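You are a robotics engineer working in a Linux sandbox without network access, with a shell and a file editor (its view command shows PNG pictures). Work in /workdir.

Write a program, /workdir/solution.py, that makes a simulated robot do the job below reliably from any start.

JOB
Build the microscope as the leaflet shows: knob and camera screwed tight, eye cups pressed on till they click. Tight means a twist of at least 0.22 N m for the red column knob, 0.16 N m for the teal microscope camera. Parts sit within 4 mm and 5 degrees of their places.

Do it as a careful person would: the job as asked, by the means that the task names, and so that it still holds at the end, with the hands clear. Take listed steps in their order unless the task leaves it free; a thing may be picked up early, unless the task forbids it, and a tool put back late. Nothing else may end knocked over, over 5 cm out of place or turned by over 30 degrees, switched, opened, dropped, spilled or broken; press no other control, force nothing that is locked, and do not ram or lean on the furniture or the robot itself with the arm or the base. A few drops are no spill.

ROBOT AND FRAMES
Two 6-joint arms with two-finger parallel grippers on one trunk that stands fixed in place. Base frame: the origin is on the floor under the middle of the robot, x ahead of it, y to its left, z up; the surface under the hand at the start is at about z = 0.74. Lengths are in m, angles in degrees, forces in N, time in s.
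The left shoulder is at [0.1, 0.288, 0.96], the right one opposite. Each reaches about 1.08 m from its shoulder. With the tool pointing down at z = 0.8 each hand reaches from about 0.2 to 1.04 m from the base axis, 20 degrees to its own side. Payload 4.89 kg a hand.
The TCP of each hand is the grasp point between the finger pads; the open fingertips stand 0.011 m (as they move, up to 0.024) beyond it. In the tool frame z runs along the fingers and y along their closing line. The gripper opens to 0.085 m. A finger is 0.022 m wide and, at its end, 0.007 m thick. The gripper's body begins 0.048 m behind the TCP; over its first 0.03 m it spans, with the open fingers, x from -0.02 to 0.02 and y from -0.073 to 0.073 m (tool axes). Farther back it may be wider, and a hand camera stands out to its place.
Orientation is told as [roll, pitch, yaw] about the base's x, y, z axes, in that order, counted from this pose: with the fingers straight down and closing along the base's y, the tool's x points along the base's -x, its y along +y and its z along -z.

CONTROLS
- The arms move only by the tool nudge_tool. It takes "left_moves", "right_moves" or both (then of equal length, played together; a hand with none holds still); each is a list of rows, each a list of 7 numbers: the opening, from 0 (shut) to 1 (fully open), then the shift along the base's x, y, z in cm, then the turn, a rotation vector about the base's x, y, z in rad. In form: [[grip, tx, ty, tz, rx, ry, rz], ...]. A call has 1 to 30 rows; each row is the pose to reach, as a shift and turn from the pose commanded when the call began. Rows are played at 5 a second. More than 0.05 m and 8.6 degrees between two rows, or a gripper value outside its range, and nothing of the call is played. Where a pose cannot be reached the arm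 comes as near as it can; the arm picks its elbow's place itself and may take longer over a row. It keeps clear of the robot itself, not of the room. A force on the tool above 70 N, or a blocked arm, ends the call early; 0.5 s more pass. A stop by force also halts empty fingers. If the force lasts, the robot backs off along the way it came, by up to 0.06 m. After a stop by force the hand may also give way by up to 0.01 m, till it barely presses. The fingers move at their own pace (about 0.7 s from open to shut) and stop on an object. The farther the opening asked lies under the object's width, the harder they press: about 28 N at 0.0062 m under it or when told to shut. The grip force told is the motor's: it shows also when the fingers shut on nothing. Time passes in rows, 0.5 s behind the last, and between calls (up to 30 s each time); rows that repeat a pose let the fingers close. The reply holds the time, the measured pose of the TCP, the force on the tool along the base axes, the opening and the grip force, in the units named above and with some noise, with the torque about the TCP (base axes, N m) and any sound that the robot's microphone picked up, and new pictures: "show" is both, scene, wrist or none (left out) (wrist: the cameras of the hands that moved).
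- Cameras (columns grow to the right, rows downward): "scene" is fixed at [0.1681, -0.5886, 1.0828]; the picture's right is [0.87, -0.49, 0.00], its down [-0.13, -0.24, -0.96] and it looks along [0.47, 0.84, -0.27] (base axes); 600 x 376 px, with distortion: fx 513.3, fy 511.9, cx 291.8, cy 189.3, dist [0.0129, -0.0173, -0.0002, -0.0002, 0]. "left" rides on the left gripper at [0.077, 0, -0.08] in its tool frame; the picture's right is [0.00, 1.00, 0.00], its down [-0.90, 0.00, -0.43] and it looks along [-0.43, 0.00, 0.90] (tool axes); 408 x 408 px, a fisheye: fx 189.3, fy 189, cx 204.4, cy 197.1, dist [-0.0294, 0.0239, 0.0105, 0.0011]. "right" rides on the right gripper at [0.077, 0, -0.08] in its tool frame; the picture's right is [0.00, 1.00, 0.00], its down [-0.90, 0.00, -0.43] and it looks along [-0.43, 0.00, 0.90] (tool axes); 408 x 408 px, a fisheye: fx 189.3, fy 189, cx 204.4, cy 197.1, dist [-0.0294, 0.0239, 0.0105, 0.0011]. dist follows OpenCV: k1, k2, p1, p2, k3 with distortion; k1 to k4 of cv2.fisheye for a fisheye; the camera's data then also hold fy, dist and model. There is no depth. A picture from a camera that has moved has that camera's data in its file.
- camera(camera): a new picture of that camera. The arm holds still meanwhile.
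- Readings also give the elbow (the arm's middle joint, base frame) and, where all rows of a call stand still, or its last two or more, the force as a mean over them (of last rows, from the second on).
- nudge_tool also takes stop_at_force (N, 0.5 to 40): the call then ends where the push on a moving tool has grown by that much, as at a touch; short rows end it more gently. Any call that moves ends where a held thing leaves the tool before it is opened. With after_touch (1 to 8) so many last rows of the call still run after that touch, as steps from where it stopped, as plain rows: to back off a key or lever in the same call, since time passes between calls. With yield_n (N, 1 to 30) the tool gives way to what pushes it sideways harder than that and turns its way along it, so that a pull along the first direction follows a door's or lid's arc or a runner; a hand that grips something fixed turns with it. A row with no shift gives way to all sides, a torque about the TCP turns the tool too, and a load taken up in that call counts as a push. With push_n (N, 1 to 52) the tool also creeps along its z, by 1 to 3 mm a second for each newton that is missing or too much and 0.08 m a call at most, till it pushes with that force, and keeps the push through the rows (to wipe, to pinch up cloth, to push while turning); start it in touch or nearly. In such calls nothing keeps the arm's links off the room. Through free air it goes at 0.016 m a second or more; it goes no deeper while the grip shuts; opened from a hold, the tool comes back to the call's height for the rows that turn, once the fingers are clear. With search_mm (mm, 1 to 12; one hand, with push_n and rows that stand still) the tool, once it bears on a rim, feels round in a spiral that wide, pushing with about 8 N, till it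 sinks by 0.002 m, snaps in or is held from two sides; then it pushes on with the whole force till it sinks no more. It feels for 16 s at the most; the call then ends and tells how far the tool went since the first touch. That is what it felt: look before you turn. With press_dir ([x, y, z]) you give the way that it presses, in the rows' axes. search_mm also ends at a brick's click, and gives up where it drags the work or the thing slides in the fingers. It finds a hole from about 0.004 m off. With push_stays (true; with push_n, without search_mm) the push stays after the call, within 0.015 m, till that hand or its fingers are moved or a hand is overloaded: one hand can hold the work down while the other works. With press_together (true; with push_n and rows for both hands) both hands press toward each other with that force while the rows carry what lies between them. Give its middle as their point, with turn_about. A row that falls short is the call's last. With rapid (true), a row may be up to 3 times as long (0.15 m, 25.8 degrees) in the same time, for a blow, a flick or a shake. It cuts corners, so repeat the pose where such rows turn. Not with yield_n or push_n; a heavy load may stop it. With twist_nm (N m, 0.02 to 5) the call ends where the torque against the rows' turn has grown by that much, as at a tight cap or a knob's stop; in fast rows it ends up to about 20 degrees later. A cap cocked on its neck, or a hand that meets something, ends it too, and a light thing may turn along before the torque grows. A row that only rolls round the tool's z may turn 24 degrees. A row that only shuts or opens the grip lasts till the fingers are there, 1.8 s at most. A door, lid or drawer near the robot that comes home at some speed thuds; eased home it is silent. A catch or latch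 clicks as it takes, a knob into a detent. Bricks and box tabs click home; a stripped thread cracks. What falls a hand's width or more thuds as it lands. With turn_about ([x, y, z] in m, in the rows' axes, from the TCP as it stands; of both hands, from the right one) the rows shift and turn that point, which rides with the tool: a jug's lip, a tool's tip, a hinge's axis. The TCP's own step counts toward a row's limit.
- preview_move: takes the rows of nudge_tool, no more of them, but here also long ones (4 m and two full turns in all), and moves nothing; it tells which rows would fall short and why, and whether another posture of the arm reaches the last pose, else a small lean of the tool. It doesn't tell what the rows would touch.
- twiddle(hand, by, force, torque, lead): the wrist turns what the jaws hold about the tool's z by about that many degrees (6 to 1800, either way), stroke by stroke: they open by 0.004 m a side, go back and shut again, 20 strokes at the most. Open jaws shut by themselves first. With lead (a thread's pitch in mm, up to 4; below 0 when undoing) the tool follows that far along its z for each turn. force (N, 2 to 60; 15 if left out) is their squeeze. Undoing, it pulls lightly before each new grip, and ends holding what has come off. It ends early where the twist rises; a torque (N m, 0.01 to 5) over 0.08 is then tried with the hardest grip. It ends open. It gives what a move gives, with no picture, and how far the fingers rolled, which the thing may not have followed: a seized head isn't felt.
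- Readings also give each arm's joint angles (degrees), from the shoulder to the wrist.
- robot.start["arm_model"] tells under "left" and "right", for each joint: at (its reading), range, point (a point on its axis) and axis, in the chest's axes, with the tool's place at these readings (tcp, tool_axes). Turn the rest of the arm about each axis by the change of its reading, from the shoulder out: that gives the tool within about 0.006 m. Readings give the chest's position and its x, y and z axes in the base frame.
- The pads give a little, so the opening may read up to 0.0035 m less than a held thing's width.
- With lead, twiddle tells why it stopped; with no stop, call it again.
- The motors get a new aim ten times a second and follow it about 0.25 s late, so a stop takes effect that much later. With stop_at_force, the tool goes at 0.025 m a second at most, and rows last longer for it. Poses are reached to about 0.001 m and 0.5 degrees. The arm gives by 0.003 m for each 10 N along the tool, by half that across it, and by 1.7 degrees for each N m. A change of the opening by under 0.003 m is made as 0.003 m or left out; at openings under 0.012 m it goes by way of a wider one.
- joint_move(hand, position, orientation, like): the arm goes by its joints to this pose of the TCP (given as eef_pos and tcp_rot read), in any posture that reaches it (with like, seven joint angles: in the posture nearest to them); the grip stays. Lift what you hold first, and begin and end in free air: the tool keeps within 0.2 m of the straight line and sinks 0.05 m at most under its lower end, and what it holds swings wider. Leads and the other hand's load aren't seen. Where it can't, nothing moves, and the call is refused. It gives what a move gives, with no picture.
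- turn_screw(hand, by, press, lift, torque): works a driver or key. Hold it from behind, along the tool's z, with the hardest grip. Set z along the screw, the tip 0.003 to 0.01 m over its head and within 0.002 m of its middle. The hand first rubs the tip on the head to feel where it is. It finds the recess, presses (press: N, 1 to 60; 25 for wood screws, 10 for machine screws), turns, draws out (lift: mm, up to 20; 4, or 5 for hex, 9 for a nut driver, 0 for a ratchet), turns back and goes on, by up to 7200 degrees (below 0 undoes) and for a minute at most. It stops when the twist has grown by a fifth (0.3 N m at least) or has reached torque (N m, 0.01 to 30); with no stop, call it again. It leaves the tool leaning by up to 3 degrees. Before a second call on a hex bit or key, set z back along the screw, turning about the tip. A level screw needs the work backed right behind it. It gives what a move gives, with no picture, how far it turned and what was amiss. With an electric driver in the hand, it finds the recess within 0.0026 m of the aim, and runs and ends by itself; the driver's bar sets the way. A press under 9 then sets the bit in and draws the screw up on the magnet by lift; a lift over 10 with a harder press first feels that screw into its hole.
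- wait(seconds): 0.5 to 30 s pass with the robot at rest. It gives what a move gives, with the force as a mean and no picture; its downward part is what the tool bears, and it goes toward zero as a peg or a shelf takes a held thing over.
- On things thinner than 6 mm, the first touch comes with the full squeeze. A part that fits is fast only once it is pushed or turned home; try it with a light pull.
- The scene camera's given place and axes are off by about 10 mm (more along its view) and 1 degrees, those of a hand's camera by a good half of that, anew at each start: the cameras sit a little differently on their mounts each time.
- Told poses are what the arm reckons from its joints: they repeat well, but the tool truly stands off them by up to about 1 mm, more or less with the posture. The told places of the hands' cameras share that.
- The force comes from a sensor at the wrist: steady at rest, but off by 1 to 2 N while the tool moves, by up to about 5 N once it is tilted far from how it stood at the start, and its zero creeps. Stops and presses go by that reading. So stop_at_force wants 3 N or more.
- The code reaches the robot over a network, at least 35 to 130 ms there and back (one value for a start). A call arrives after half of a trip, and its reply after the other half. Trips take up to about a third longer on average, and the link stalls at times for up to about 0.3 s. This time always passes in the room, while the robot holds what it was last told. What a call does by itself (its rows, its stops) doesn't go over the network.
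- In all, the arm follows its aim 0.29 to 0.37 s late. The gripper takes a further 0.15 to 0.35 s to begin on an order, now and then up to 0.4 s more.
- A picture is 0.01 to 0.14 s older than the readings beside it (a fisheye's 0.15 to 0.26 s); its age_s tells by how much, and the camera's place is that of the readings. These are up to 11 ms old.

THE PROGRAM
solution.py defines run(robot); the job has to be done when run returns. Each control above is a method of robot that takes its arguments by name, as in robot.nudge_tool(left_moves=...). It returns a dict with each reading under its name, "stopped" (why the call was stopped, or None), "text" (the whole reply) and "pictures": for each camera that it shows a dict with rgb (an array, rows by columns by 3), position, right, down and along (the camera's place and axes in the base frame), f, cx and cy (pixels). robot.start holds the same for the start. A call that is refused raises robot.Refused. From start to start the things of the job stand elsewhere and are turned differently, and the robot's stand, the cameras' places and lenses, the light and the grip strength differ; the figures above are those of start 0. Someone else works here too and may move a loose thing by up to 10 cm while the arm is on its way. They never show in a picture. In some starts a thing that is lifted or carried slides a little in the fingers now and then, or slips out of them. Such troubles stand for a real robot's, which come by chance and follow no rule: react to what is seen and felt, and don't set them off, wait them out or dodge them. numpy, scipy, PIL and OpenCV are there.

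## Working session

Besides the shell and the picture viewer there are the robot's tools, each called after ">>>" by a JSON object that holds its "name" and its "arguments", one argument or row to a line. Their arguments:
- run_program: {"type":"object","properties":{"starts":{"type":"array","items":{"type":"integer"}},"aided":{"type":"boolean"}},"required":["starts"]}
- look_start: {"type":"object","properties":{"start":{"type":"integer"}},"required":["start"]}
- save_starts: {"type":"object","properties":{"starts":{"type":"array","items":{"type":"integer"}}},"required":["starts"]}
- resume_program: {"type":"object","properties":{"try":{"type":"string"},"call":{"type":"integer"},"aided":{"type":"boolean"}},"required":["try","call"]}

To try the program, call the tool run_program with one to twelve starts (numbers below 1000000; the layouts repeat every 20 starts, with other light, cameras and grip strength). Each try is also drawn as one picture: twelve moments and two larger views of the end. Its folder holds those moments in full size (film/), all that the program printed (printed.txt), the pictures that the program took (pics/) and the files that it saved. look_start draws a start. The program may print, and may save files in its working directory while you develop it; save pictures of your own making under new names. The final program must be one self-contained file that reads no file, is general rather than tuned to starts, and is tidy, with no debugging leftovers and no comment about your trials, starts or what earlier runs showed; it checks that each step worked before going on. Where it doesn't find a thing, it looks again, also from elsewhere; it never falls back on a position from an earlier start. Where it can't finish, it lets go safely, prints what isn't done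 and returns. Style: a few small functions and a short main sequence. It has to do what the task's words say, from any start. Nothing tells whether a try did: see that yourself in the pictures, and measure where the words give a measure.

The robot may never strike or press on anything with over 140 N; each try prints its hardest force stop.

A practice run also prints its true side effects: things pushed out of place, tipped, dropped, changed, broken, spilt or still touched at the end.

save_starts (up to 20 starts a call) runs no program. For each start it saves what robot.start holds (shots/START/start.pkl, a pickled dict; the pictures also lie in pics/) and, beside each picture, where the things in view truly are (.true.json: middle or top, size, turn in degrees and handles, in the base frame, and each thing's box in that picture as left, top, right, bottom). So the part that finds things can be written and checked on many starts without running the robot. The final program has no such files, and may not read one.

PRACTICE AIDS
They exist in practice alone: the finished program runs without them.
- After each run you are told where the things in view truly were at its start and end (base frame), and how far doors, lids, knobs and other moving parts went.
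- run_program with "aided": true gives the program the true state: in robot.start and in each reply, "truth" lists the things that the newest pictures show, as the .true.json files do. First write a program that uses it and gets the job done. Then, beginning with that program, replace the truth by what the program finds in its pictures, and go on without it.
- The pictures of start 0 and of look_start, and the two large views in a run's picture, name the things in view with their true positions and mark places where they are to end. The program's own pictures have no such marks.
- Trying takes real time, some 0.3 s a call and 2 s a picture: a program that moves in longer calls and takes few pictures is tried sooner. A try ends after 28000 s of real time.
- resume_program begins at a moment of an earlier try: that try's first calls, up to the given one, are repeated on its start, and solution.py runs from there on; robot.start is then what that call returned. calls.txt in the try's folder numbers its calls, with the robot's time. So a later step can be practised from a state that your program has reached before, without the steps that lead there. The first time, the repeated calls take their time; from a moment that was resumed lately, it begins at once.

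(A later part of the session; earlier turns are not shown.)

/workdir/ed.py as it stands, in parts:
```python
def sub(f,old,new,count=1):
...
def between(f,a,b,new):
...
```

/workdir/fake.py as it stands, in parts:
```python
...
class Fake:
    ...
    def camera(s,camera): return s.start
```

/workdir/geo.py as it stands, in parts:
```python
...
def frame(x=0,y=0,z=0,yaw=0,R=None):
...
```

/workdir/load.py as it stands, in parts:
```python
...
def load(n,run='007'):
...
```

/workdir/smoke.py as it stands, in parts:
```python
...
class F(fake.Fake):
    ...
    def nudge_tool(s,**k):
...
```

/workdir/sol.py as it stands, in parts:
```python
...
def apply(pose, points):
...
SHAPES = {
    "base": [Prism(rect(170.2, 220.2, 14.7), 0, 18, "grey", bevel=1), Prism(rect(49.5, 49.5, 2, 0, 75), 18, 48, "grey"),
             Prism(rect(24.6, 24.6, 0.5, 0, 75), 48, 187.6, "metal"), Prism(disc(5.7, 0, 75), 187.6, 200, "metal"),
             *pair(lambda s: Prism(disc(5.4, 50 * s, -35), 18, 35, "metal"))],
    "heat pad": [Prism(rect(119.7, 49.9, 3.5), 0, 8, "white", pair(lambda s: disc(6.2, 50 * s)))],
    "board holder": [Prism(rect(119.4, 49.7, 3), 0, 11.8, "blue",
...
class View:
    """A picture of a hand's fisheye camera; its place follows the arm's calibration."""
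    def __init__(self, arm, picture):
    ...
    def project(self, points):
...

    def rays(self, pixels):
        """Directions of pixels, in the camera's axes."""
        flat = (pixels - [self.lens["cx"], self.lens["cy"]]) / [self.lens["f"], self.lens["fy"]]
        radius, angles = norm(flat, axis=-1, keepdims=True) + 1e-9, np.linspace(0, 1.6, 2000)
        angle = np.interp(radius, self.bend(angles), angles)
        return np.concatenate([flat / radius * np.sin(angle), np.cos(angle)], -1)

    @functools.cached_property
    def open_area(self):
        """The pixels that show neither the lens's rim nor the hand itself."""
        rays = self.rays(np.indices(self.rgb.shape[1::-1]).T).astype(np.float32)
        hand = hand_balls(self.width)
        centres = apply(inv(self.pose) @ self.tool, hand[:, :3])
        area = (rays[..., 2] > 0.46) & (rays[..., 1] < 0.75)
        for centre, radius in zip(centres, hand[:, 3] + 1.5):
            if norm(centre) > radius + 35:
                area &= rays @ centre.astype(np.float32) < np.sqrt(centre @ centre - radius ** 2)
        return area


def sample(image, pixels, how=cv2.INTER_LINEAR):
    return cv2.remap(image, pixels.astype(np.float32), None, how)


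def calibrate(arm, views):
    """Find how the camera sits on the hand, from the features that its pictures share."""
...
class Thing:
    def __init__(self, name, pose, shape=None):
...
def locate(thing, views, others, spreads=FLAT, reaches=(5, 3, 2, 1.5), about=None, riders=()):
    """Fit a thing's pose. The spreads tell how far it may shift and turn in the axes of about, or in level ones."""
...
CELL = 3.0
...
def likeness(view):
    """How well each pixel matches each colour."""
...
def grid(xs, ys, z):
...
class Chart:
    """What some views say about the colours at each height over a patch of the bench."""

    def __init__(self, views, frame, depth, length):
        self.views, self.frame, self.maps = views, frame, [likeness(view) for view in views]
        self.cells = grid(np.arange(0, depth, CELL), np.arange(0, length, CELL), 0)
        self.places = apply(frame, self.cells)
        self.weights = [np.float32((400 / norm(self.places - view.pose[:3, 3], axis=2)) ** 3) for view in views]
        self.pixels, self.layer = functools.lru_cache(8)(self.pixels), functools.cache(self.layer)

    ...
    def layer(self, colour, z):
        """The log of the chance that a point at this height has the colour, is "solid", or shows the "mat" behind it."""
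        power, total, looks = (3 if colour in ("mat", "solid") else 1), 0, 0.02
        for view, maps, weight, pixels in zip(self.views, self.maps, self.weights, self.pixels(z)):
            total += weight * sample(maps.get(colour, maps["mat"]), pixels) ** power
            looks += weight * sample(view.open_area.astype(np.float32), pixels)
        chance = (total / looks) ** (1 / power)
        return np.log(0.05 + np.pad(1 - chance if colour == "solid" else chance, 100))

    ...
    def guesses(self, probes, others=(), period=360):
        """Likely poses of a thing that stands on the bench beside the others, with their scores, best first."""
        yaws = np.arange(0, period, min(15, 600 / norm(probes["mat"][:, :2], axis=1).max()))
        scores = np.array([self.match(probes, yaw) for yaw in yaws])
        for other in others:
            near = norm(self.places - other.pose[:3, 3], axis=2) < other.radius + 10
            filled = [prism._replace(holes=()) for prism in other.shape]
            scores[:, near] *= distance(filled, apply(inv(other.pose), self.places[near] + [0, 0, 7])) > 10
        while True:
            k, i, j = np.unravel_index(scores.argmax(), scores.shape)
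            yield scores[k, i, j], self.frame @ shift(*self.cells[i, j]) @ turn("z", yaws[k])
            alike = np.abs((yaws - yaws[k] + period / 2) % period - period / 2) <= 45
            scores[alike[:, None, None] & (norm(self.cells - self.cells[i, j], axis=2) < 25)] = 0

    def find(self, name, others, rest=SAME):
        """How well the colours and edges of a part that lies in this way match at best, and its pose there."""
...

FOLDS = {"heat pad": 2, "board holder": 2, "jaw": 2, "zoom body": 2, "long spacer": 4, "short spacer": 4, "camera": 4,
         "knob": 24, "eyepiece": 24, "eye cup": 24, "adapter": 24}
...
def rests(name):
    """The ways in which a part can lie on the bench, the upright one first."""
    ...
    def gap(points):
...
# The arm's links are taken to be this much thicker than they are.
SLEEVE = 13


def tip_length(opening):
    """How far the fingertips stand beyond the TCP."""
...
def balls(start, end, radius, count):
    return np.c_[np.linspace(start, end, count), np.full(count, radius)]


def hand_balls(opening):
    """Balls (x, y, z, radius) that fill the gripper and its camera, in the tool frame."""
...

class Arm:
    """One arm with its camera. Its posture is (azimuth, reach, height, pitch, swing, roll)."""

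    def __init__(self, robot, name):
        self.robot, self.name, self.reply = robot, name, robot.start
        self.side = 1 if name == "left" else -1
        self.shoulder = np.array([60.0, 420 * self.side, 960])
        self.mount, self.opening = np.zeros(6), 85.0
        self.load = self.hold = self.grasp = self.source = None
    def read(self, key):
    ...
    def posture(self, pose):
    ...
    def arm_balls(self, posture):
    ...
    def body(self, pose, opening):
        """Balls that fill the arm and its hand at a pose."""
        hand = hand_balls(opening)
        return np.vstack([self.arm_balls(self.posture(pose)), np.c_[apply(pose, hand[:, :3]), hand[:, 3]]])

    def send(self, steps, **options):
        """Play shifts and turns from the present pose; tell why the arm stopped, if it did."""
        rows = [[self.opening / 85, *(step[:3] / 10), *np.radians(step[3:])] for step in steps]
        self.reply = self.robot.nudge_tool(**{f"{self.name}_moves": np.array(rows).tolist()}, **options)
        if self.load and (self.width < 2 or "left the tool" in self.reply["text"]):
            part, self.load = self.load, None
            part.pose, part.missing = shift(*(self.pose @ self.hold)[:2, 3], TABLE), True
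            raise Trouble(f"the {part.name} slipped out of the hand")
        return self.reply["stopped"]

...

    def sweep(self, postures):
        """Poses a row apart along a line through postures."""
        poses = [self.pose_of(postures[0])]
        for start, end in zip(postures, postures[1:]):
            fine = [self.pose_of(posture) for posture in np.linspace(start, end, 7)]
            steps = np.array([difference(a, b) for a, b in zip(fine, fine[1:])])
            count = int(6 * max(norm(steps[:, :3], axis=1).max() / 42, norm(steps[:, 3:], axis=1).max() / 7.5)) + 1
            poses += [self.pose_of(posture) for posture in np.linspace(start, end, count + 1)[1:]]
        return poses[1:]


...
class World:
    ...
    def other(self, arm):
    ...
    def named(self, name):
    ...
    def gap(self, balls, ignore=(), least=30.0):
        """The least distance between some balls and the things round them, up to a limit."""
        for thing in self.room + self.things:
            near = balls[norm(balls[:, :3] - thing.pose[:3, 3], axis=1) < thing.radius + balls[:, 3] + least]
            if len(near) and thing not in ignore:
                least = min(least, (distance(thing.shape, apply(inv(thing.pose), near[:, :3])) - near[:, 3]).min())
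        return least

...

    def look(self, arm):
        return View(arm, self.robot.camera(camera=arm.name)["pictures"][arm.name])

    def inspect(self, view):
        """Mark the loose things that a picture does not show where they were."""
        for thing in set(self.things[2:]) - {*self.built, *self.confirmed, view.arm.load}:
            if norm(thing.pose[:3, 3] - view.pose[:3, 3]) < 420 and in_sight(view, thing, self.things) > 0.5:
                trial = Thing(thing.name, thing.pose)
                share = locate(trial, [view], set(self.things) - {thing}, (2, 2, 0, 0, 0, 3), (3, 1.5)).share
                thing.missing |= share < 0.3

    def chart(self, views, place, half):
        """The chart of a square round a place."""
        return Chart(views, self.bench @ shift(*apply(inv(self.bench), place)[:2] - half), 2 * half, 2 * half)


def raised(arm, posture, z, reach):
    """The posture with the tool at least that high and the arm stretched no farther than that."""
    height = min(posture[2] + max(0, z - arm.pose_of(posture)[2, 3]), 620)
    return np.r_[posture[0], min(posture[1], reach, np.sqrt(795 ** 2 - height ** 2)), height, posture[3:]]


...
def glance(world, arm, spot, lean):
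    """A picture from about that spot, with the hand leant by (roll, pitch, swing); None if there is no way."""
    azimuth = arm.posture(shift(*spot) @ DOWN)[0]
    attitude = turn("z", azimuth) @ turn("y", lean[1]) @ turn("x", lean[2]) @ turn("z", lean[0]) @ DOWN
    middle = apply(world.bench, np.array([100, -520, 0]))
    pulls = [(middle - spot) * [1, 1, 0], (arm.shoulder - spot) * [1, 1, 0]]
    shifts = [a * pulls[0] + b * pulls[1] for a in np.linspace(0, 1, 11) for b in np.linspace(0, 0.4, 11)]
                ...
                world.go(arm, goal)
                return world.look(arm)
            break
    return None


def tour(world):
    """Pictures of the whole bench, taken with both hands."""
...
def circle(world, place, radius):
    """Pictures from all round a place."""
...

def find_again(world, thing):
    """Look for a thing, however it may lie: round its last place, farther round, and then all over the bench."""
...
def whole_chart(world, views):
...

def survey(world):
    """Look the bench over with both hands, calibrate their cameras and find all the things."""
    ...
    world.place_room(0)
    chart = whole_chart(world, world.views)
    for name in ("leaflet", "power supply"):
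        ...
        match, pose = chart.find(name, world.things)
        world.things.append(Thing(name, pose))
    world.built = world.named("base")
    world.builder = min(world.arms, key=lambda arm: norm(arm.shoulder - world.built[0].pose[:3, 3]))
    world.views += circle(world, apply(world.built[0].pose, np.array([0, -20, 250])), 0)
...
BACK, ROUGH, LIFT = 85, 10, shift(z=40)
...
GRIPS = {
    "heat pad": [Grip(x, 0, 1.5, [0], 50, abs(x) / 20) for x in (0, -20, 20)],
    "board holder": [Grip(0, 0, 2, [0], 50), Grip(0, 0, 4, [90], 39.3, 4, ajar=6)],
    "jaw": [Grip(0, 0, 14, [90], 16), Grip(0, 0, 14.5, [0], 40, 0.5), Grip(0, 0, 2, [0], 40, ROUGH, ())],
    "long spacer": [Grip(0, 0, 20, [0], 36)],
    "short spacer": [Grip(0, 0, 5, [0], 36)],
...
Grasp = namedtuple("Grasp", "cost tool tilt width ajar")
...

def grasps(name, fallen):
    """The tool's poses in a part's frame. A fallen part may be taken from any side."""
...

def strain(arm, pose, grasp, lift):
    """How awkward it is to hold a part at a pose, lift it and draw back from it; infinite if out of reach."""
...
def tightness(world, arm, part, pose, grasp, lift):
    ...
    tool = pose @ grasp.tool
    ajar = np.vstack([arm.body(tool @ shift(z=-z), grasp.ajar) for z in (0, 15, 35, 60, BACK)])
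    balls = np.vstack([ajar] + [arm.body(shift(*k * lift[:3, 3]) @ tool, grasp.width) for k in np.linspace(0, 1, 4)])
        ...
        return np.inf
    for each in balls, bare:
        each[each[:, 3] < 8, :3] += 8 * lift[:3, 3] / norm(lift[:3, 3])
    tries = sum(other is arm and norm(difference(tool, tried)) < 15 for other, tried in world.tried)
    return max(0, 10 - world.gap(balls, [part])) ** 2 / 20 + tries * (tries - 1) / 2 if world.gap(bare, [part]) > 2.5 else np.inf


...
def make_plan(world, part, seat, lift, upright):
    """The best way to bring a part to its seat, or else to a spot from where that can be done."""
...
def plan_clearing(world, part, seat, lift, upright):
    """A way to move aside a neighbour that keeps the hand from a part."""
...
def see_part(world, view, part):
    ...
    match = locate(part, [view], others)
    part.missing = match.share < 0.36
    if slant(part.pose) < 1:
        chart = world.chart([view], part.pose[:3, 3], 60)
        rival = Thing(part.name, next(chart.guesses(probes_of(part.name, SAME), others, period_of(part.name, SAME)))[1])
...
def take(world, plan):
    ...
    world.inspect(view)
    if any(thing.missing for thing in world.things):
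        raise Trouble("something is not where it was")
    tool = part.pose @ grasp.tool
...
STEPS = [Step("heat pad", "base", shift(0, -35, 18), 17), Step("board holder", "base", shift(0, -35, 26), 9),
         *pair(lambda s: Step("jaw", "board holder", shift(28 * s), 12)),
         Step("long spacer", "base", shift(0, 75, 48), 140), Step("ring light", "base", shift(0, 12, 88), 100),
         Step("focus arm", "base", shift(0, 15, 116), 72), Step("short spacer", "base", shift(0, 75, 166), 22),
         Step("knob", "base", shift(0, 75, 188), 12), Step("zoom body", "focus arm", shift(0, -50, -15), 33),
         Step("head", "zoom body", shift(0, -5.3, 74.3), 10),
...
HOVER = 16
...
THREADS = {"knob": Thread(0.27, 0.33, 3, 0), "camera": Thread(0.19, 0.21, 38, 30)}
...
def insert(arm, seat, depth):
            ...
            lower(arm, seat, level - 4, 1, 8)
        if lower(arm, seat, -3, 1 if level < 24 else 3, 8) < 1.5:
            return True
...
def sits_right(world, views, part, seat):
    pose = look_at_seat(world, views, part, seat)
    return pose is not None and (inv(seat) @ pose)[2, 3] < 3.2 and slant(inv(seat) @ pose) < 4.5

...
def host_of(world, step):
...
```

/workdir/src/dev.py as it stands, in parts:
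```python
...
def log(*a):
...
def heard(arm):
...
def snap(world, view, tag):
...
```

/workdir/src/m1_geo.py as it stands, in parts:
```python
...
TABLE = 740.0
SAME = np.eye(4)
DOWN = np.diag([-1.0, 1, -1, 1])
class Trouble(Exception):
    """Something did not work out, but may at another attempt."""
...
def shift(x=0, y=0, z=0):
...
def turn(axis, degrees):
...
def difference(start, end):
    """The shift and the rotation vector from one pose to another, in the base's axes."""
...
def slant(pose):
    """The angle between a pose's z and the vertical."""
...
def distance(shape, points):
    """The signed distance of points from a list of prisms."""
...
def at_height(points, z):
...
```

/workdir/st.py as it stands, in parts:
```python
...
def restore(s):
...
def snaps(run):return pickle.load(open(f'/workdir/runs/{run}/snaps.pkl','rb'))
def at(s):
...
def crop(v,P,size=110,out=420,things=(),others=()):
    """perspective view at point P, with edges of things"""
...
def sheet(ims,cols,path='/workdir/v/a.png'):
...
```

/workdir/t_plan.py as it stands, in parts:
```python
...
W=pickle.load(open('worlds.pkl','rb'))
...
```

```bash
cd /workdir && f=$(grep -l "out 30.5" runs/*/log.txt); echo $f; grep -v "found\|plan\|stack\|host" $f | sed -n '/out 32.5/,/wall 6.5/p' | cut -c1-170; sed -n '/==== eye cup/,/==== adapter/p' runs/011_start111/log.txt | cut -c1-170 | head -40
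```

```text
runs/015_start104/log.txt
 280  685.0 CHECKPOINT ==== out 32.5
 282  690.2 before grasp 0.85 [0.36 0.21 0.00 0.00 0.00 0.00]
 285  696.7 gripped None 31.60 [1.90] [0.40 0.40 3.60 -0.05 0.10 -0.01] [-0.08 0.40 -0.54 0.16 0.48 0.00]
 289  703.5 hold 0.67 [-0.57 0.15 0.00 -0.00 0.00 0.00] 34.00
 289  703.5 hold 0.68 [-1.07 0.02 1.14 -0.07 -1.52 0.00] 34.00
 292  709.7 lower -1 at [0.61 0.48 0.45 -0.51 -0.01 -0.13] [-1.80 -0.40 0.90 0.05 -0.13 0.01] 
 294  711.9 lower 22 at [0.43 -0.05 20.65 -0.51 0.09 -0.11] [0.00 0.60 -0.80 -0.08 -0.05 -0.08] 
 296  716.3 hold 0.69 [-0.04 0.06 -0.00 -0.00 0.00 -0.00] 34.00
 296  716.3 hold 0.70 [-0.08 -0.00 0.75 -0.09 -1.51 -0.00] 34.00
 298  720.6 lower -4 at [0.13 -0.58 -0.89 0.20 -0.10 0.10] [0.30 -0.10 0.60 0.01 0.03 -0.01] stopped in row 11 (left hand):
 301  724.2 set down False [-0.91 -0.25 0.00 0.00 0.00 0.00]
 301  724.2 CHECKPOINT ==== out 30.5
 303  726.7 before grasp 0.83 [-0.02 0.00 0.00 0.00 0.00 0.00]
 306  733.3 gripped None 30.40 [3.00] [0.60 0.30 0.50 0.00 0.08 0.00] [-0.30 0.06 -0.14 0.16 -0.32 0.41]
 310  739.3 hold 0.68 [-0.40 0.07 0.00 -0.00 0.00 -0.00] 33.70
 310  739.3 hold 0.73 [-1.12 0.15 1.57 -0.19 -1.84 -0.00] 33.70
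 313  745.7 lower -1 at [0.02 0.23 0.47 0.01 0.35 -0.08] [-2.30 0.50 4.00 -0.13 0.05 -0.09] 
 315  747.9 lower 22 at [0.11 -0.20 20.30 0.02 0.45 -0.07] [0.00 -0.10 -0.20 0.00 0.00 -0.04] 
 317  752.3 hold 0.67 [-0.08 0.39 -0.00 0.00 0.00 -0.00] 34.00
 317  752.3 hold 0.68 [-0.10 0.30 0.68 -0.13 -1.44 -0.00] 34.00
 319  756.4 lower -4 at [1.03 0.53 -0.20 0.10 -0.20 0.20] [-0.10 -0.60 1.40 0.06 0.00 -0.01] stopped in row 10 (left hand):
 322  759.8 set down False [0.54 0.13 0.00 0.00 0.00 0.00]
 322  759.8 CHECKPOINT ==== out30 31.5
 324  763.5 before grasp 0.76 [0.10 0.39 0.00 0.00 0.00 -0.00]
 327  769.9 gripped None 32.00 [2.10] [1.10 -0.10 1.40 0.04 0.07 0.00] [-0.07 0.48 -0.17 -0.14 0.14 -0.20]
 331  775.9 hold 0.59 [0.07 0.70 0.00 -0.00 0.00 -0.00] 32.00
 331  775.9 hold 0.64 [-1.17 0.22 1.19 -0.07 0.94 0.00] 32.00
 334  782.6 lower -1 at [0.42 0.08 0.41 0.20 -0.09 -0.05] [-2.30 1.00 4.50 0.00 0.18 -0.02] 
 336  784.8 lower 22 at [0.24 0.52 20.34 0.11 -0.19 -0.01] [0.20 0.20 0.80 0.00 0.02 -0.01] 
 338  789.3 hold 0.70 [-0.11 -0.69 -0.00 -0.00 -0.00 0.00] 33.70
 338  789.3 hold 0.72 [-0.31 -0.59 0.20 0.28 0.04 0.06] 33.70
 340  793.6 lower -4 at [0.60 0.07 -0.41 -0.00 0.10 0.00] [0.80 -0.10 0.80 -0.01 0.00 0.03] the left forearm leant on some
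 343  797.0 set down False [0.40 -0.35 0.00 0.00 0.00 -0.00]
 343  797.0 CHECKPOINT ==== wall 6.5
 398  750.1 CHECKPOINT ==== eye cup
 398  750.1 plan 1.02 [0.00 0.00 25.34 0.00 0.00 0.00] 34
 400  754.2 before grasp 0.77 [-0.08 0.51 0.00 0.00 0.00 -0.00]
 402  758.8 reached [0.01 0.01 -0.56 -0.19 0.05 -0.20]
 403  760.7 gripped 29.30 [4.00] [0.20 -1.50 -0.70 0.22 0.03 0.03] [0.21 -0.09 -0.56 -0.10 0.03 -0.20]
 405  762.0 hold free 0.06 [-0.80 0.06 -0.16 -0.00 0.32 -0.00] 28.10 [0.50 -1.10 -0.80 0.16 0.08 0.02]
 405  762.0 hold flat 0.09 [-0.22 -0.09 -0.00 0.00 -0.00 0.00]
 407  766.0 hold free 0.29 [0.34 -0.05 0.19 0.01 -1.31 0.00] 28.10 [0.10 0.10 -0.40 0.03 -0.01 0.02]
 407  766.0 hold flat 0.26 [0.01 -0.16 0.00 0.00 -0.00 0.00]
 407  766.0 stack 0.55 [-0.13 -0.44 0.00 0.03 -0.01 0.05]
 407  766.0 host 0.34 [-0.25 -0.31 0.00 0.03 -0.01 0.05]
 409  769.4 CHECKPOINT aimed
 410  772.9 lower -1 at [0.08 -0.08 -0.47 -0.02 0.15 -0.30] [0.10 -0.60 -1.30 0.13 -0.05 0.07] 
 413  776.1 released 0.34 [0.19 -0.82 0.02 0.01 -0.01 0.00]
 415  781.9 press 8 [-0.10 0.12 5.64] [-0.40 -0.10 -0.70 0.08 -0.07 0.05] 
 416  783.0 press 15 [-0.01 0.10 5.59] [-0.20 0.10 -0.60 0.04 -0.06 0.04] 
 417  784.1 press 25 [-0.11 -0.46 4.27] [-0.30 -0.10 -0.40 0.11 -0.04 0.08] 
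 418  785.4 press 35 [-0.25 0.77 5.37] [-0.20 -0.70 -0.90 0.12 -0.07 0.07] 
 420  787.2 CHECKPOINT ==== eye cup
 420  787.2 plan 1.03 [0.00 0.00 25.34 0.00 0.00 0.00] 34
 422  793.0 before grasp 0.72 [-0.50 -0.61 0.00 0.00 0.00 0.00]
 424  797.6 reached [0.08 0.91 -0.26 0.17 -0.10 0.20]
 425  800.0 gripped 29.50 [4.30] [0.40 -0.90 -0.30 0.13 0.07 0.02] [0.18 0.71 0.04 0.09 -0.05 0.20]
 427  801.8 hold free 0.18 [-0.78 0.56 0.12 -0.02 0.57 0.00] 28.30 [0.60 -0.60 -0.40 0.10 0.10 0.01]
 427  801.8 hold flat 0.14 [-0.20 0.06 0.00 -0.00 0.00 0.00]
 429  808.6 hold free 0.24 [1.48 -0.42 -0.36 0.01 0.29 -0.00] 28.30 [-0.10 -0.60 -1.00 0.11 -0.07 0.08]
 429  808.6 hold flat 0.24 [1.15 -0.49 0.00 -0.00 -0.00 0.00]
 429  808.6 stack 0.53 [0.31 0.16 -0.11 -0.05 0.03 -0.10]
 429  808.6 host 0.46 [0.07 0.16 -0.11 -0.05 0.03 -0.10]
 431  812.2 CHECKPOINT aimed
 432  815.5 lower -1 at [-0.19 0.22 -0.09 0.17 0.04 0.04] [-0.90 0.20 0.80 0.04 -0.06 0.03] 
 435  818.8 released 0.28 [-0.32 -0.44 -0.02 0.03 -0.01 0.00]
 437  824.7 press 8 [1.08 -0.57 4.13] [0.10 0.00 -0.70 0.04 -0.01 0.04] 
 438  825.8 press 15 [1.12 -0.59 4.22] [0.10 0.20 -0.70 0.00 -0.03 0.00] 
 439  826.9 press 25 [1.61 -0.77 5.08] [-0.70 0.60 -0.60 -0.01 -0.08 -0.01] 
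 440  828.0 press 35 [1.21 -0.42 4.22] [-0.40 0.00 -0.70 0.03 -0.09 0.03] 
 442  829.7 CHECKPOINT ==== adapter
```

```bash
cd /workdir && python - <<'E'
from st import *
ims=[]
for run in ('016_start104','016_start109','016_start114','016_start115'):
    for s in snaps(run):
        w,a,v=at(s)
        if s['tag']=='hover' and a.load and a.load.name=='eye cup':
            ims.append(crop(v,apply(a.load.pose,np.array([0,0,7.])),60,300))
        if s['tag']=='pre' and sum(t.name=='eye cup' for t in w.built)==1 and w.built[-1].name=='eye cup':
            t=[t for t in w.named('eye cup') if t not in w.built][0]
            ims.append(crop(v,apply(t.pose,np.array([0,0,7.])),60,300))
sheet(ims,4)
E
```

```text
(no output)
```

View /workdir/v/a.png

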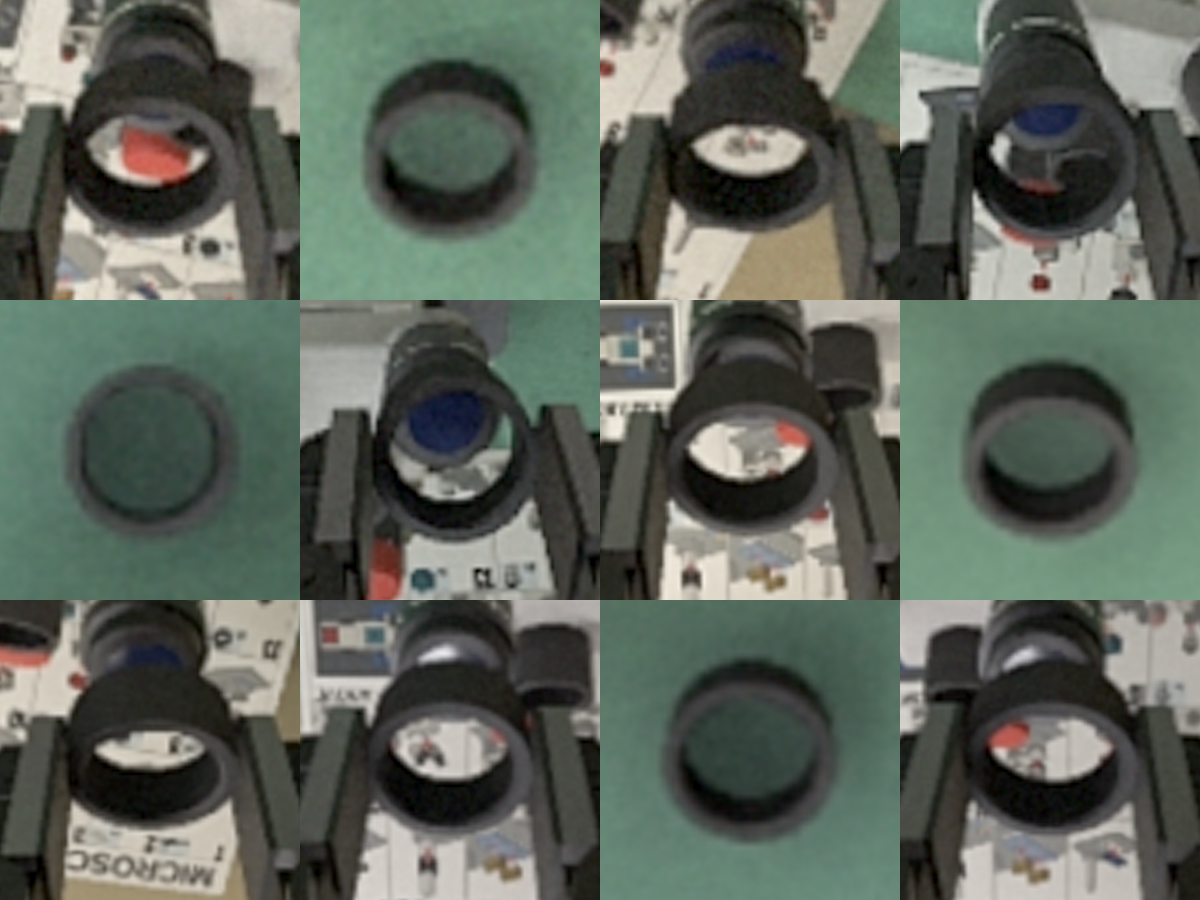

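```bash
cd /workdir && cat ed.py && cat src/m2_view.py | sed -n 1,45p && cat t_plan.py
```

```text
def sub(f,old,new,count=1):
    p=f'/workdir/src/{f}.py';s=open(p).read();assert old in s,(f,old);open(p,'w').write(s.replace(old,new) if count==0 else s.replace(old,new,count))
def between(f,a,b,new):
    p=f'/workdir/src/{f}.py';s=open(p).read();i=s.index(a);j=s.index(b,i+1) if b else len(s);open(p,'w').write(s[:i]+new+s[j:])


# ---------------------------------------------------------------- pictures

CAMERA = shift(77, 0, -80) @ turn("y", -25.45) @ turn("z", 90)


class View:
    """A picture of a hand's fisheye camera; its place follows the arm's calibration."""

    def __init__(self, arm, picture):
        self.arm, self.tool, self.width, self.lens, self.rgb = arm, arm.pose, arm.width, picture, picture["rgb"]
        self.smooth = cv2.GaussianBlur(self.rgb.astype(np.float32), (0, 0), 0.6) + 1

    @property
    def pose(self):
        return self.tool @ CAMERA @ motion(self.arm.mount)

    def bend(self, angle):
        return angle * np.polyval([*self.lens["dist"][::-1], 1], angle * angle)

    def project(self, points):
        local = apply(inv(self.pose), points)
        radius = np.hypot(local[..., 0], local[..., 1]) + 1e-9
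        flat = local[..., :2] * (self.bend(np.arctan2(radius, local[..., 2])) / radius)[..., None]
        return flat * [self.lens["f"], self.lens["fy"]] + [self.lens["cx"], self.lens["cy"]]

    def rays(self, pixels):
        """Directions of pixels, in the camera's axes."""
        flat = (pixels - [self.lens["cx"], self.lens["cy"]]) / [self.lens["f"], self.lens["fy"]]
        radius, angles = norm(flat, axis=-1, keepdims=True) + 1e-9, np.linspace(0, 1.6, 2000)
        angle = np.interp(radius, self.bend(angles), angles)
        return np.concatenate([flat / radius * np.sin(angle), np.cos(angle)], -1)

    def open_area(self):
        """The pixels that show neither the lens's rim nor the hand itself."""
        rays = self.rays(np.indices(self.rgb.shape[1::-1]).T).astype(np.float32)
        hand = hand_balls(self.width)
        centres = apply(inv(self.pose) @ self.tool, hand[:, :3])
        area = (rays[..., 2] > 0.46) & (rays[..., 1] < 0.75)
        for centre, radius in zip(centres, hand[:, 3] + 1.5):
            if norm(centre) > radius + 35:
                area &= rays @ centre.astype(np.float32) < np.sqrt(centre @ centre - radius ** 2)
        return area
import st,pickle,time,sys
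from sol import *
W=pickle.load(open('worlds.pkl','rb'))
def host_of(w,step):
    hosts=[t for t in w.built if t.name==step.host];return hosts[sum(t.name==step.part for t in w.built)%len(hosts)]
if __name__=='__main__':
  for n in map(int,sys.argv[1:]):
    w=st.restore(W[n]);out=[];t=time.time()
    for step in STEPS:
        k=step.part;T=host_of(w,step).pose@step.seat
        c=[p for p in w.named(k) if p not in w.built]
        if not c:
            p=Thing(k,T);w.things.append(p);w.built.append(p);continue
        o=k[:5];show=0
        for i in range(3):
            pl=cheapest(*(make_plan(w,p,T,step.depth+HOVER,k in THREADS) for p in c));show|=pl.cost>(6 if 'long' in k else 2.9)
            o+=f' {"F"*pl.ferry}{pl.arm.name[0]}{pl.cost:.1f}/{pl.grasp.tilt}/{pl.grasp.width:.0f}' if pl.arm else ' ####'
            p=pl.part or c[0]
            if not pl.ferry:break
            p.pose=pl.target
        if show:out.append(o)
        p.pose=T;w.built.append(p)
    print(n,' | '.join(out),round(time.time()-t),flush=True)
```

```bash
cd /workdir && cp -r src /tmp/src_016 && python - <<'E'
from ed import *
# --- arm: verify a loss, go on after a false alarm
sub('m3_arm','''SLEEVE = 13
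''','''SLEEVE = 13
LOST = "left the tool"
''')
between('m3_arm','    def send(self','    def sweep(','''    def look(self):
        return View(self, self.robot.camera(camera=self.name)["pictures"][self.name])

    def has_load(self):
        """Whether the fingers' opening and a picture both show the load in the hand."""
        if self.width < self.grasp.width - 5:
            return False
        load = Thing(self.load.name, self.pose @ self.hold)
        log("has load", locate(Thing(load.name, load.pose), [self.look()], [], (2, 1, 3, 0, 0, 0), (4, 2.5, 1.5), self.pose))  #D
        return locate(load, [self.look()], [], (2, 1, 3, 0, 0, 0), (4, 2.5, 1.5), self.pose).share > 0.35

    def send(self, steps, **options):
        """Play shifts and turns from the present pose; tell why the arm stopped, if it did."""
        rows = [[self.opening / 85, *(step[:3] / 10), *np.radians(step[3:])] for step in steps]
        self.reply = self.robot.nudge_tool(**{f"{self.name}_moves": np.array(rows).tolist()}, **options)
        if self.reply["stopped"] and not options: log("STOPPED", heard(self), self.width)  #D
        if "thud" in self.reply["text"] or "crack" in self.reply["text"] or "leant" in self.reply["text"]: log("HEARD", heard(self), self.posture(self.pose))  #D
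        if self.load and (self.width < 2 or LOST in self.reply["text"]) and not self.has_load():
            part, self.load = self.load, None
            part.pose, part.missing = shift(*(self.pose @ self.hold)[:2, 3], TABLE), True
            raise Trouble(f"the {part.name} slipped out of the hand")
        return self.reply["stopped"]

    def play(self, poses, **options):
        """Go through poses that lie a row apart, till something stops the arm. A light grip may seem lost, and hold."""
        while poses:
            stopped = self.send([difference(self.pose, pose) for pose in poses[:30]], **options)
            if stopped and LOST not in self.reply["text"]:
                return stopped
            ways = [norm(difference(self.pose, pose) * [1, 1, 1, 6, 6, 6]) for pose in poses[:30]]
            poses = poses[np.argmin(ways) if stopped else 30:]
        return None

''')
between('m4_world','    def look(self, arm):','    def inspect(','')
import re
for f in ('m4_world','m6_task'):
    p=f'src/{f}.py';s=open(p).read();open(p,'w').write(s.replace('world.look(arm)','arm.look()'))
# --- chart in the bench's frame
between('m2c_find','    def __init__(self, views, frame','        self.weights =','''    def __init__(self, views, bench, place, half):
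        self.views, self.bench, self.maps = views, bench, [likeness(view) for view in views]
        middle = apply(inv(bench), place)[:2]
        low, high = (middle - half).clip([-45, -1040], [550, -50]), (middle + half).clip([50, -950], [640, 45])
        self.cells = grid(np.arange(low[0], high[0], CELL), np.arange(low[1], high[1], CELL), 0)
        self.places, self.on_bench = apply(bench, self.cells), (self.cells[..., 0] > 0) & (self.cells[..., 1] < 0)
''')
sub('m2c_find','''        chance = (total / looks) ** (1 / power)
''','''        chance = np.where(self.on_bench | (power == 1), (total / looks) ** (1 / power), 0.5)
''')
sub('m2c_find','scores = np.array([self.match(probes, yaw) for yaw in yaws])','scores = np.array([self.match(probes, yaw) for yaw in yaws]) * self.on_bench')
sub('m2c_find','self.frame @ shift(*self.cells','self.bench @ shift(*self.cells')
between('m4_world','''
    def chart(self''','\n\ndef raised','')
between('m4_world','def find_again(','def survey(','''def above(thing):
    return apply(thing.pose, thing.points.mean(0)) * [1, 1, 0] + [0, 0, TABLE + 230]


def search(world, thing, views, place, half):
    """The best match for a thing, however it may lie, on the patch of the bench round a place; and the thing there."""
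    built = world.built if thing in world.built else []
    others = [other for other in world.things if other not in (thing, *built) and not other.missing]
    chart = Chart(views, world.bench, place, half + thing.radius)
    results = [chart.find(thing.name, others, rest) for rest in ([SAME] if built else rests(thing.name))]
    match, pose = max(results, key=lambda result: result[0])
    log("again", thing.name, np.array([r[0] for r in results]), pose[:3, 3], slant(pose), difference(thing.pose, pose)); [snap(world, v, "again") for v in views[-4:]]  #D
    return match, Thing(thing.name, pose)


def find_again(world, thing):
    """Look for a thing round its last place, farther round, and then all over the bench."""
    group, least = (world.built, 0.15) if thing in world.built else ([thing], 0.27)
    place, views = above(thing), []
    for radius in (0, 120, 250, 900):
        views += circle(world, place, radius) if radius < 900 else tour(world)
        match, found = search(world, thing, views, place, 130 + radius)
        if 0.7 * least < match < 0.45 and norm(above(found) - place) + radius > 70:
            views += circle(world, above(found), 0)
            match, found = search(world, thing, views, place, 130 + radius)
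        if match > least:
            move = found.pose @ inv(thing.pose)
            for each in group:
                each.pose = move @ each.pose
            for view in views:
                turn_by_hole(view, thing)
                world.inspect(view)
            return True
    return False


''')
sub('m4_world','chart = whole_chart(world, world.views)','chart = Chart(world.views, world.bench, world.bench[:3, 3], 1100)')
sub('m4_world','''        world.things.append(Thing(name, pose))
''','''        world.things.append(Thing(name, pose))
        world.things[-1].missing = match < 0.24
''')
sub('m6_task','world.chart([view], part.pose[:3, 3], 60)','Chart([view], world.bench, part.pose[:3, 3], 60)')
sub('m6_task','''    part.missing = match.share < 0.36
''','''    part.missing = match.share < 0.36 or turn_by_hole(view, part)
''')
sub('m2c_find','''FOLDS = {''','''def turn_by_hole(view, thing):
    """The knob's faces differ by its threaded hole alone: turn its pose over if a view shows the other face."""
    x, y, z = apply(inv(thing.pose), view.pose[:3, 3])
    if thing.name != "knob" or abs(z) < 0.7 * np.hypot(x, y) or norm([x, y, z]) > 380:
        return False
    pixels = view.project(apply(thing.pose, at_height(grid(*[np.arange(-9, 10)] * 2, 0)[..., :2].reshape(-1, 2), 16.5 * (z > 0))))
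    reds = sample(view.smooth, pixels[None])[0, :, 0]
    in_view = sample(view.open_area.astype(np.float32), pixels[None]).min() > 0
    log("hole", z, np.percentile(reds, 3) / np.median(reds), in_view)  #D
    wrong = in_view and (np.percentile(reds, 3) < 0.7 * np.median(reds)) == (z > 0)
    if wrong:
        thing.pose = thing.pose @ shift(z=16.5) @ turn("x", 180)
    return wrong


FOLDS = {''')
sub('m6_task','1 if level < 24 else 3, 8) < 1.5','1 if level < 24 else 3, 8) < 2.4')
sub('m6_task','(inv(seat) @ pose)[2, 3] < 3.2','(inv(seat) @ pose)[2, 3] < 5')
E
grep -n "def at_height" -A4 src/m1_geo.py; grep -n "def sample" -A6 src/*.py; grep -n "whole_chart\|world.chart\|\.look(" src/*.py | cut -c1-140
```

```text
118:def at_height(points, z):
119-    return np.c_[points, np.full(len(points), z)]
src/m2_view.py:48:def sample(image, pixels, how=cv2.INTER_LINEAR):
src/m2_view.py-49-    return cv2.remap(image, pixels.astype(np.float32), None, how)
src/m2_view.py-50-
src/m2_view.py-51-
src/m2_view.py-52-def calibrate(arm, views):
src/m2_view.py-53-    """Find how the camera sits on the hand, from the features that its pictures share."""
src/m2_view.py-54-    sift, features, matches = cv2.SIFT_create(1500, contrastThreshold=0.02, enable_precise_upscale=True), [], []
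src/d_exp.py:17:            snap(world, world.look(arm), "lifted")
src/d_exp.py:20:            snap(world, world.look(arm), "lowered")
src/m3_arm.py:106:        log("has load", locate(Thing(load.name, load.pose), [self.look()], [], (2, 1, 3, 0, 0, 0), (4, 2.5, 1.5), self.pos
src/m3_arm.py:107:        return locate(load, [self.look()], [], (2, 1, 3, 0, 0, 0), (4, 2.5, 1.5), self.pose).share > 0.35
src/m4_world.py:125:                return arm.look()
src/m6_task.py:40:    view = arm.look()
src/m6_task.py:97:    view = arm.look()
src/m6_task.py:104:    part.pose, view = spot, arm.look()
src/m6_task.py:136:    view, base = arm.look(), world.built[0]
src/m6_task.py:207:    view, socket = arm.look(), Thing("socket", arm.pose @ arm.hold)
src/m6_task.py:266:    part.pose, views = shift(*seat[:3, 3] - part.pose[:3, 3]) @ part.pose, [arm.look()]
```

```bash
cd /workdir && python - <<'E'
from ed import *
sub('m6_task',' or turn_by_hole(view, part)\n','\n')
sub('m6_task','''    if any(thing.missing for thing in world.things):
        raise Trouble("something is not where it was")''','''    if any(thing.missing for thing in world.things) or turn_by_hole(view, part):
        raise Trouble("something is not as it was")''')
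between('m2c_find','    pixels = view.project(apply(thing.pose, at_height(grid','    log("hole"','''    pixels = view.project(apply(thing.pose, grid(np.arange(-9, 10), np.arange(-9, 10), 16.5 * (z > 0))))
    reds, in_view = sample(view.smooth, pixels)[..., 0], sample(view.open_area.astype(np.float32), pixels).min() > 0
''')
E
python mk.py 17 && cat > t_fall.py <<'E'
"""python t_fall.py SEED LAYOUT...: plan chains for fallen parts"""
import st,pickle,time,sys
from sol import *
from t_plan import W,host_of
rng=np.random.default_rng(int(sys.argv[1]))
for n in map(int,sys.argv[2:]):
    w=st.restore(W[n]);out=[]
    for step in STEPS:
        k=step.part;T=host_of(w,step).pose@step.seat
        c=[p for p in w.named(k) if p not in w.built]
        if not c:
            p=Thing(k,T);w.things.append(p);w.built.append(p);continue
        p=c[0];home=p.pose
        R=rests(k)[1:]+([shift(z=16.5)@turn('x',180)] if k=='knob' else [])
        for j,rest in enumerate(R):
            if k in('heat pad','board holder','ring light') or (k in('head','zoom body','focus arm') and rng.random()<.6):continue
            for _ in range(50):
                p.pose=shift(*home[:2,3]+rng.normal(0,25,2),TABLE)@turn('z',rng.uniform(0,360))@rest
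                if w.gap(at_height(apply(p.pose,p.points),0),[p,w.room[0]])>3:break
            t=time.time();o=f'{k[:7]}[{slant(rest):.0f}]';keep={q:q.pose for q in w.things}
            for i in range(4):
                pl=make_plan(w,p,T,step.depth+HOVER,k in THREADS)
                if not pl.arm:pl=plan_clearing(w,p,T,step.depth+HOVER,k in THREADS)
                if not pl.arm:o+=' ####';break
                o+=f' {"C" if pl.part is not p else "F"*pl.ferry}{pl.cost:.0f}'
                if not pl.ferry:break
                pl.part.pose=pl.target
            for q in keep:q.pose=keep[q]
            out.append(o+(f' ({time.time()-t:.0f}s)' if time.time()-t>20 else ''))
        p.pose=T;w.built.append(p)
    print(n,' | '.join(out),flush=True)
E
export OMP_NUM_THREADS=1 OPENBLAS_NUM_THREADS=1; python -c "
from sol import *
for k in GRIPS: print(k,[round(slant(r)) for r in rests(k)])"; (timeout 560 python t_fall.py 0 4 5 > /tmp/f1.txt 2>&1 & timeout 560 python t_fall.py 1 15 2 > /tmp/f2.txt 2>&1; wait); cat /tmp/f1.txt /tmp/f2.txt
```

```text
heat pad [0, 90]
board holder [0, 90, 90]
jaw [0, 90, 180, 90]
long spacer [0, 90, 90]
short spacer [0, 90, 90]
ring light [0, 173, 90, 90, 90]
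focus arm [0, 180, 67, 67, 90]
knob [0, 90]
zoom body [0, 90, 69, 90, 90, 90, 180, 134]
head [0, 70, 90, 171, 90, 90, 124, 124, 150]
eyepiece [0, 90, 180]
eye cup [0, 90]
adapter [0, 90, 180]
camera [0, 180, 90, 90]
```

```bash
cd /workdir && sed -i "s/            out.append(o+(f' ({time.time()-t:.0f}s)' if time.time()-t>20 else ''))/            print(n,o,f'({time.time()-t:.0f}s)',flush=True)/" t_fall.py && export OMP_NUM_THREADS=1 OPENBLAS_NUM_THREADS=1; (timeout 240 python t_fall.py 0 4 > /tmp/f1.txt 2>&1 & timeout -s INT 240 python -m cProfile -o /tmp/p.prof t_fall.py 1 15 > /tmp/f2.txt 2>&1; wait); cat /tmp/f1.txt; grep "^15" /tmp/f2.txt; python -c "
import pstats;pstats.Stats('/tmp/p.prof').sort_stats('cumtime').print_stats(25)" | cut -c1-140 | tail -32; sed -n 1,117p src/m1_geo.py | grep -n "def distance" -A22
```

```text
4 jaw[90] F112 F17 0 (36s)
4 jaw[180] F116 F18 0 (30s)
4 jaw[90] 3 (2s)
4 jaw[90] F17 0 (8s)
4 jaw[180] F117 F17 0 (28s)
4 jaw[90] F8 0 (4s)
4 long sp[90] F21 5 (19s)
4 long sp[90] F37 5 (19s)
4 focus a[180] F121 5 (36s)
4 focus a[67] 7 (7s)
4 focus a[90] F17 0 (10s)
4 short s[90] 9 (2s)
4 short s[90] 15 (3s)
4 knob[90] F7 0 (5s)
4 knob[180] F117 F7 0 (30s)
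15 jaw[90] F125 F17 0 (57s)

   Ordered by: cumulative time
   List reduced from 2474 to 25 due to restriction <25>

   ncalls  tottime  percall  cumtime  percall filename:lineno(function)
    512/1    0.006    0.000  239.899  239.899 {built-in method builtins.exec}
        1    0.001    0.001  239.899  239.899 t_fall.py:1(<module>)
        7    0.001    0.000  239.050   34.150 /workdir/sol.py:1091(make_plan)
    63825    0.277    0.000  204.532    0.003 /workdir/sol.py:1021(stance)
    10161    1.625    0.000  192.903    0.019 /workdir/sol.py:1007(tightness)
    91449    0.850    0.000  143.893    0.002 /workdir/sol.py:701(body)
        1    0.000    0.000  131.071  131.071 /workdir/sol.py:1104(plan_clearing)
     5249    0.115    0.000  119.473    0.023 /workdir/sol.py:1044(best_at)
        4    0.008    0.002  112.497   28.124 /workdir/sol.py:1079(plan_turnover)
        6    0.017    0.003  109.510   18.252 /workdir/sol.py:1067(plan_ferry)
  1737531    5.707    0.000  105.013    0.000 /workdir/sol.py:623(balls)
       69    0.088    0.001   85.832    1.244 /workdir/sol.py:1035(holds)
    91449    2.524    0.000   83.650    0.001 /workdir/sol.py:627(hand_balls)
    41017   17.478    0.000   75.611    0.002 /workdir/sol.py:777(gap)
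    91449    4.514    0.000   47.376    0.001 /workdir/sol.py:690(arm_balls)
       14    0.390    0.028   33.682    2.406 /workdir/sol.py:1054(free_spots)
   163307    9.080    0.000   33.563    0.000 /workdir/sol.py:83(distance)
  2704022   17.232    0.000   17.232    0.000 {method 'reduce' of 'numpy.ufunc' objects}
   161067    6.327    0.000   13.193    0.000 /workdir/sol.py:665(posture)
   504310   11.783    0.000   11.783    0.000 /workdir/sol.py:77(outline_distance)
  1194235   10.962    0.000   10.962    0.000 /workdir/sol.py:62(apply)


83:def distance(shape, points):
84-    """The signed distance of points from a list of prisms."""
85-    nearest = np.inf
86-    for prism in shape:
87-        local = apply(inv(prism.at), points)
88-        side = outline_distance(prism.outline, local)
89-        for hole in prism.holes:
90-            side = np.maximum(side, -outline_distance(hole, local))
91-        end = np.maximum(prism.bottom - local[..., 2], local[..., 2] - prism.top)
92-        outside = np.hypot(np.maximum(side, 0), np.maximum(end, 0))
93-        nearest = np.minimum(nearest, outside + np.minimum(np.maximum(side, end), 0))
94-    return nearest
95-
96-
97-def rim(outline, step):
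98-    """Points round an outline, and their outward normals."""
99-    x, y, a, b, r = outline
100-    points, normals = [], []
101-    for normal in np.array([[1.0, 0], [0, 1], [-1, 0], [0, -1]]):
102-        tangent = np.array([-normal[1], normal[0]])
103-        half = abs(tangent @ [a, b]) - r
104-        along = spread(-half, half, step)
105-        points.append(normal * [a, b] + np.outer(along, tangent))
```

```bash
cd /workdir && python - <<'E'
from ed import *
sub('m3_arm','''    return np.c_[np.linspace(start, end, count), np.full(count, radius)]


def hand_balls''','''    return np.append(start, radius) + np.arange(count)[:, None] / max(1, count - 1) * np.append(np.subtract(end, start), 0)


@functools.lru_cache(200)
def hand_balls''')
sub('m3_arm','''        hand = hand_balls(opening)
        return np.vstack([self.arm_balls(self.posture(pose)), np.c_[apply(pose, hand[:, :3]), hand[:, 3]]])
''','''        return np.vstack([self.arm_balls(self.posture(pose)), hand_at(pose, opening)])
''')
sub('m3_arm','''class Arm:''','''def hand_at(pose, opening):
    hand = hand_balls(opening)
    return np.column_stack([apply(pose, hand[:, :3]), hand[:, 3]])


class Arm:''')
between('m5_plan','def grasps(','def strain(','''@functools.cache
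def grasps(name, fallen):
    """The tool's poses in a part's frame. A fallen part may be taken from any side."""
    found = []
    for grip in GRIPS[name]:
        tip, ajar = tip_length(grip.width), min(85, grip.width + grip.ajar)
        for tilt, yaw in itertools.product(grip.tilts, grip.yaws):
            height = grip.low + 11 * abs(np.sin(np.radians(tilt))) + 6 * np.cos(np.radians(tilt))
            tool = shift(grip.x, grip.y, height) @ turn("z", yaw) @ turn("y", tilt) @ DOWN @ shift(z=6 - tip)
            found.append(Grasp(grip.cost + abs(tilt) / 10, tool, tilt, grip.width, ajar))
        for tilt, yaw, depth in itertools.product(range(-165, 181, 15) if fallen else (), grip.yaws, (7, 0)):
            tool = shift(grip.x, grip.y, grip.low + 6) @ turn("z", yaw) @ turn("y", tilt) @ DOWN @ shift(z=depth - tip)
            found.append(Grasp(ROUGH + grip.cost % ROUGH + 2 * (depth == 0), tool, tilt, grip.width, ajar))
    hands = [np.vstack([hand_at(grasp.tool @ shift(z=-z), grasp.ajar) for z in (0, 15, 35, 60)]) for grasp in found]
    return [grasp for grasp, hand in zip(found, hands) if (distance(SHAPES[name], hand[:, :3]) - hand[:, 3]).min() > 1.5]


''')
between('m5_plan','''    ajar = np.vstack([arm.body(tool''','    for each in balls, bare:','''    if world.gap(hand_at(tool, grasp.ajar), [part], 1) < 0.8:
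        return np.inf
    balls = np.vstack([arm.body(tool @ shift(z=-z), grasp.ajar) for z in (0, 15, 35, 60, BACK)]
                      + [arm.body(shift(*k * lift[:3, 3]) @ tool, grasp.width) for k in np.linspace(0, 1, 4)])
    bare = balls - np.outer(balls[:, 3] > 45, [0, 0, 0, SLEEVE])
    if world.gap(bare, [part], 1) < 0.8:
        return np.inf
''')
sub('m5_plan','''    return max(0, 10 - world.gap(balls, [part])) ** 2 / 20 + tries * (tries - 1) / 2 if world.gap(bare, [part]) > 2.5 else np.inf
''','''    if world.gap(bare, [part], 3) < 2.5:
        return np.inf
    return (10 - world.gap(balls, [part], 10)) ** 2 / 20 + tries * (tries - 1) / 2
''')
sub('m4_world','''        for thing in self.room + self.things:
            near =''','''        middle = balls[:, :3].mean(0)
        span = (norm(balls[:, :3] - middle, axis=1) + balls[:, 3]).max()
        for thing in self.room + self.things:
            if thing in ignore or norm(middle - thing.pose[:3, 3]) > span + thing.radius + least:
                continue
            near =''')
sub('m4_world','if len(near) and thing not in ignore:','if len(near):')
E
sed -n 55,66p src/m1_geo.py; python mk.py 17; export OMP_NUM_THREADS=1 OPENBLAS_NUM_THREADS=1; (timeout 300 python t_fall.py 0 4 > /tmp/f1.txt 2>&1 & timeout -s INT 300 python -m cProfile -o /tmp/p.prof t_fall.py 1 15 > /tmp/f2.txt 2>&1; wait); cat /tmp/f1.txt | tr '\n' '|'; grep "^15" /tmp/f2.txt| tr '\n' '|'; python -c "
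import pstats;pstats.Stats('/tmp/p.prof').sort_stats('cumtime').print_stats(18)" | cut -c1-120 | tail -20
```

```text
def slant(pose):
    """The angle between a pose's z and the vertical."""
    return np.degrees(np.arccos(np.clip(pose[2, 2], -1, 1)))


def apply(pose, points):
    return points @ pose[:3, :3].T + pose[:3, 3]


def rect(width, depth, radius=0.0, x=0.0, y=0.0):
4 jaw[90] F112 F17 0 (19s)|4 jaw[180] F116 F18 0 (17s)|4 jaw[90] 3 (2s)|4 jaw[90] F17 0 (5s)|4 jaw[180] F117 F17 0 (19s)|4 jaw[90] F8 0 (3s)|4 long sp[90] F21 5 (7s)|4 long sp[90] F37 5 (7s)|4 focus a[180] F121 5 (23s)|4 focus a[67] 7 (4s)|4 focus a[90] F17 0 (6s)|4 short s[90] 9 (2s)|4 short s[90] 15 (2s)|4 knob[90] F7 0 (2s)|4 knob[180] F117 F7 0 (14s)|4 zoom bo[90] F12 0 (3s)|4 zoom bo[180] F114 6 (27s)|4 head[90] F19 0 (9s)|4 head[124] F120 15 (54s)|4 eyepiec[90] 4 (2s)|4 eyepiec[180] F113 6 (22s)|15 jaw[90] F125 F17 0 (27s)|15 jaw[180] #### (125s)|15 jaw[90] 5 (2s)|15 jaw[90] #### (5s)|15 jaw[180] F116 F18 0 (37s)|15 jaw[90] 7 (4s)|15 long sp[90] F22 5 (5s)|15 long sp[90] C0 F125 5 (42s)|    512/1    0.007    0.000  299.951  299.951 {built-in method builtins.exec}
        1    0.003    0.003  299.951  299.951 t_fall.py:1(<module>)
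       27    0.002    0.000  295.794   10.955 /workdir/sol.py:1108(make_plan)
   136922    0.572    0.000  205.167    0.001 /workdir/sol.py:1038(stance)
   115349   36.884    0.000  200.127    0.002 /workdir/sol.py:782(gap)
    22422    2.628    0.000  178.116    0.008 /workdir/sol.py:1020(tightness)
       23    0.037    0.002  147.919    6.431 /workdir/sol.py:1084(plan_ferry)
    11881    0.247    0.000  133.621    0.011 /workdir/sol.py:1061(best_at)
        4    0.000    0.000  129.251   32.313 /workdir/sol.py:1121(plan_clearing)
       10    0.011    0.001  122.879   12.288 /workdir/sol.py:1096(plan_turnover)
   442779   25.435    0.000   94.979    0.000 /workdir/sol.py:83(distance)
       38    1.101    0.029   92.278    2.428 /workdir/sol.py:1071(free_spots)
      184    0.185    0.001   72.643    0.395 /workdir/sol.py:1052(holds)
   127620    0.561    0.000   57.165    0.000 /workdir/sol.py:707(body)
   127620    5.903    0.000   42.510    0.000 /workdir/sol.py:696(arm_balls)
  1397269   33.415    0.000   33.415    0.000 /workdir/sol.py:77(outline_distance)
```

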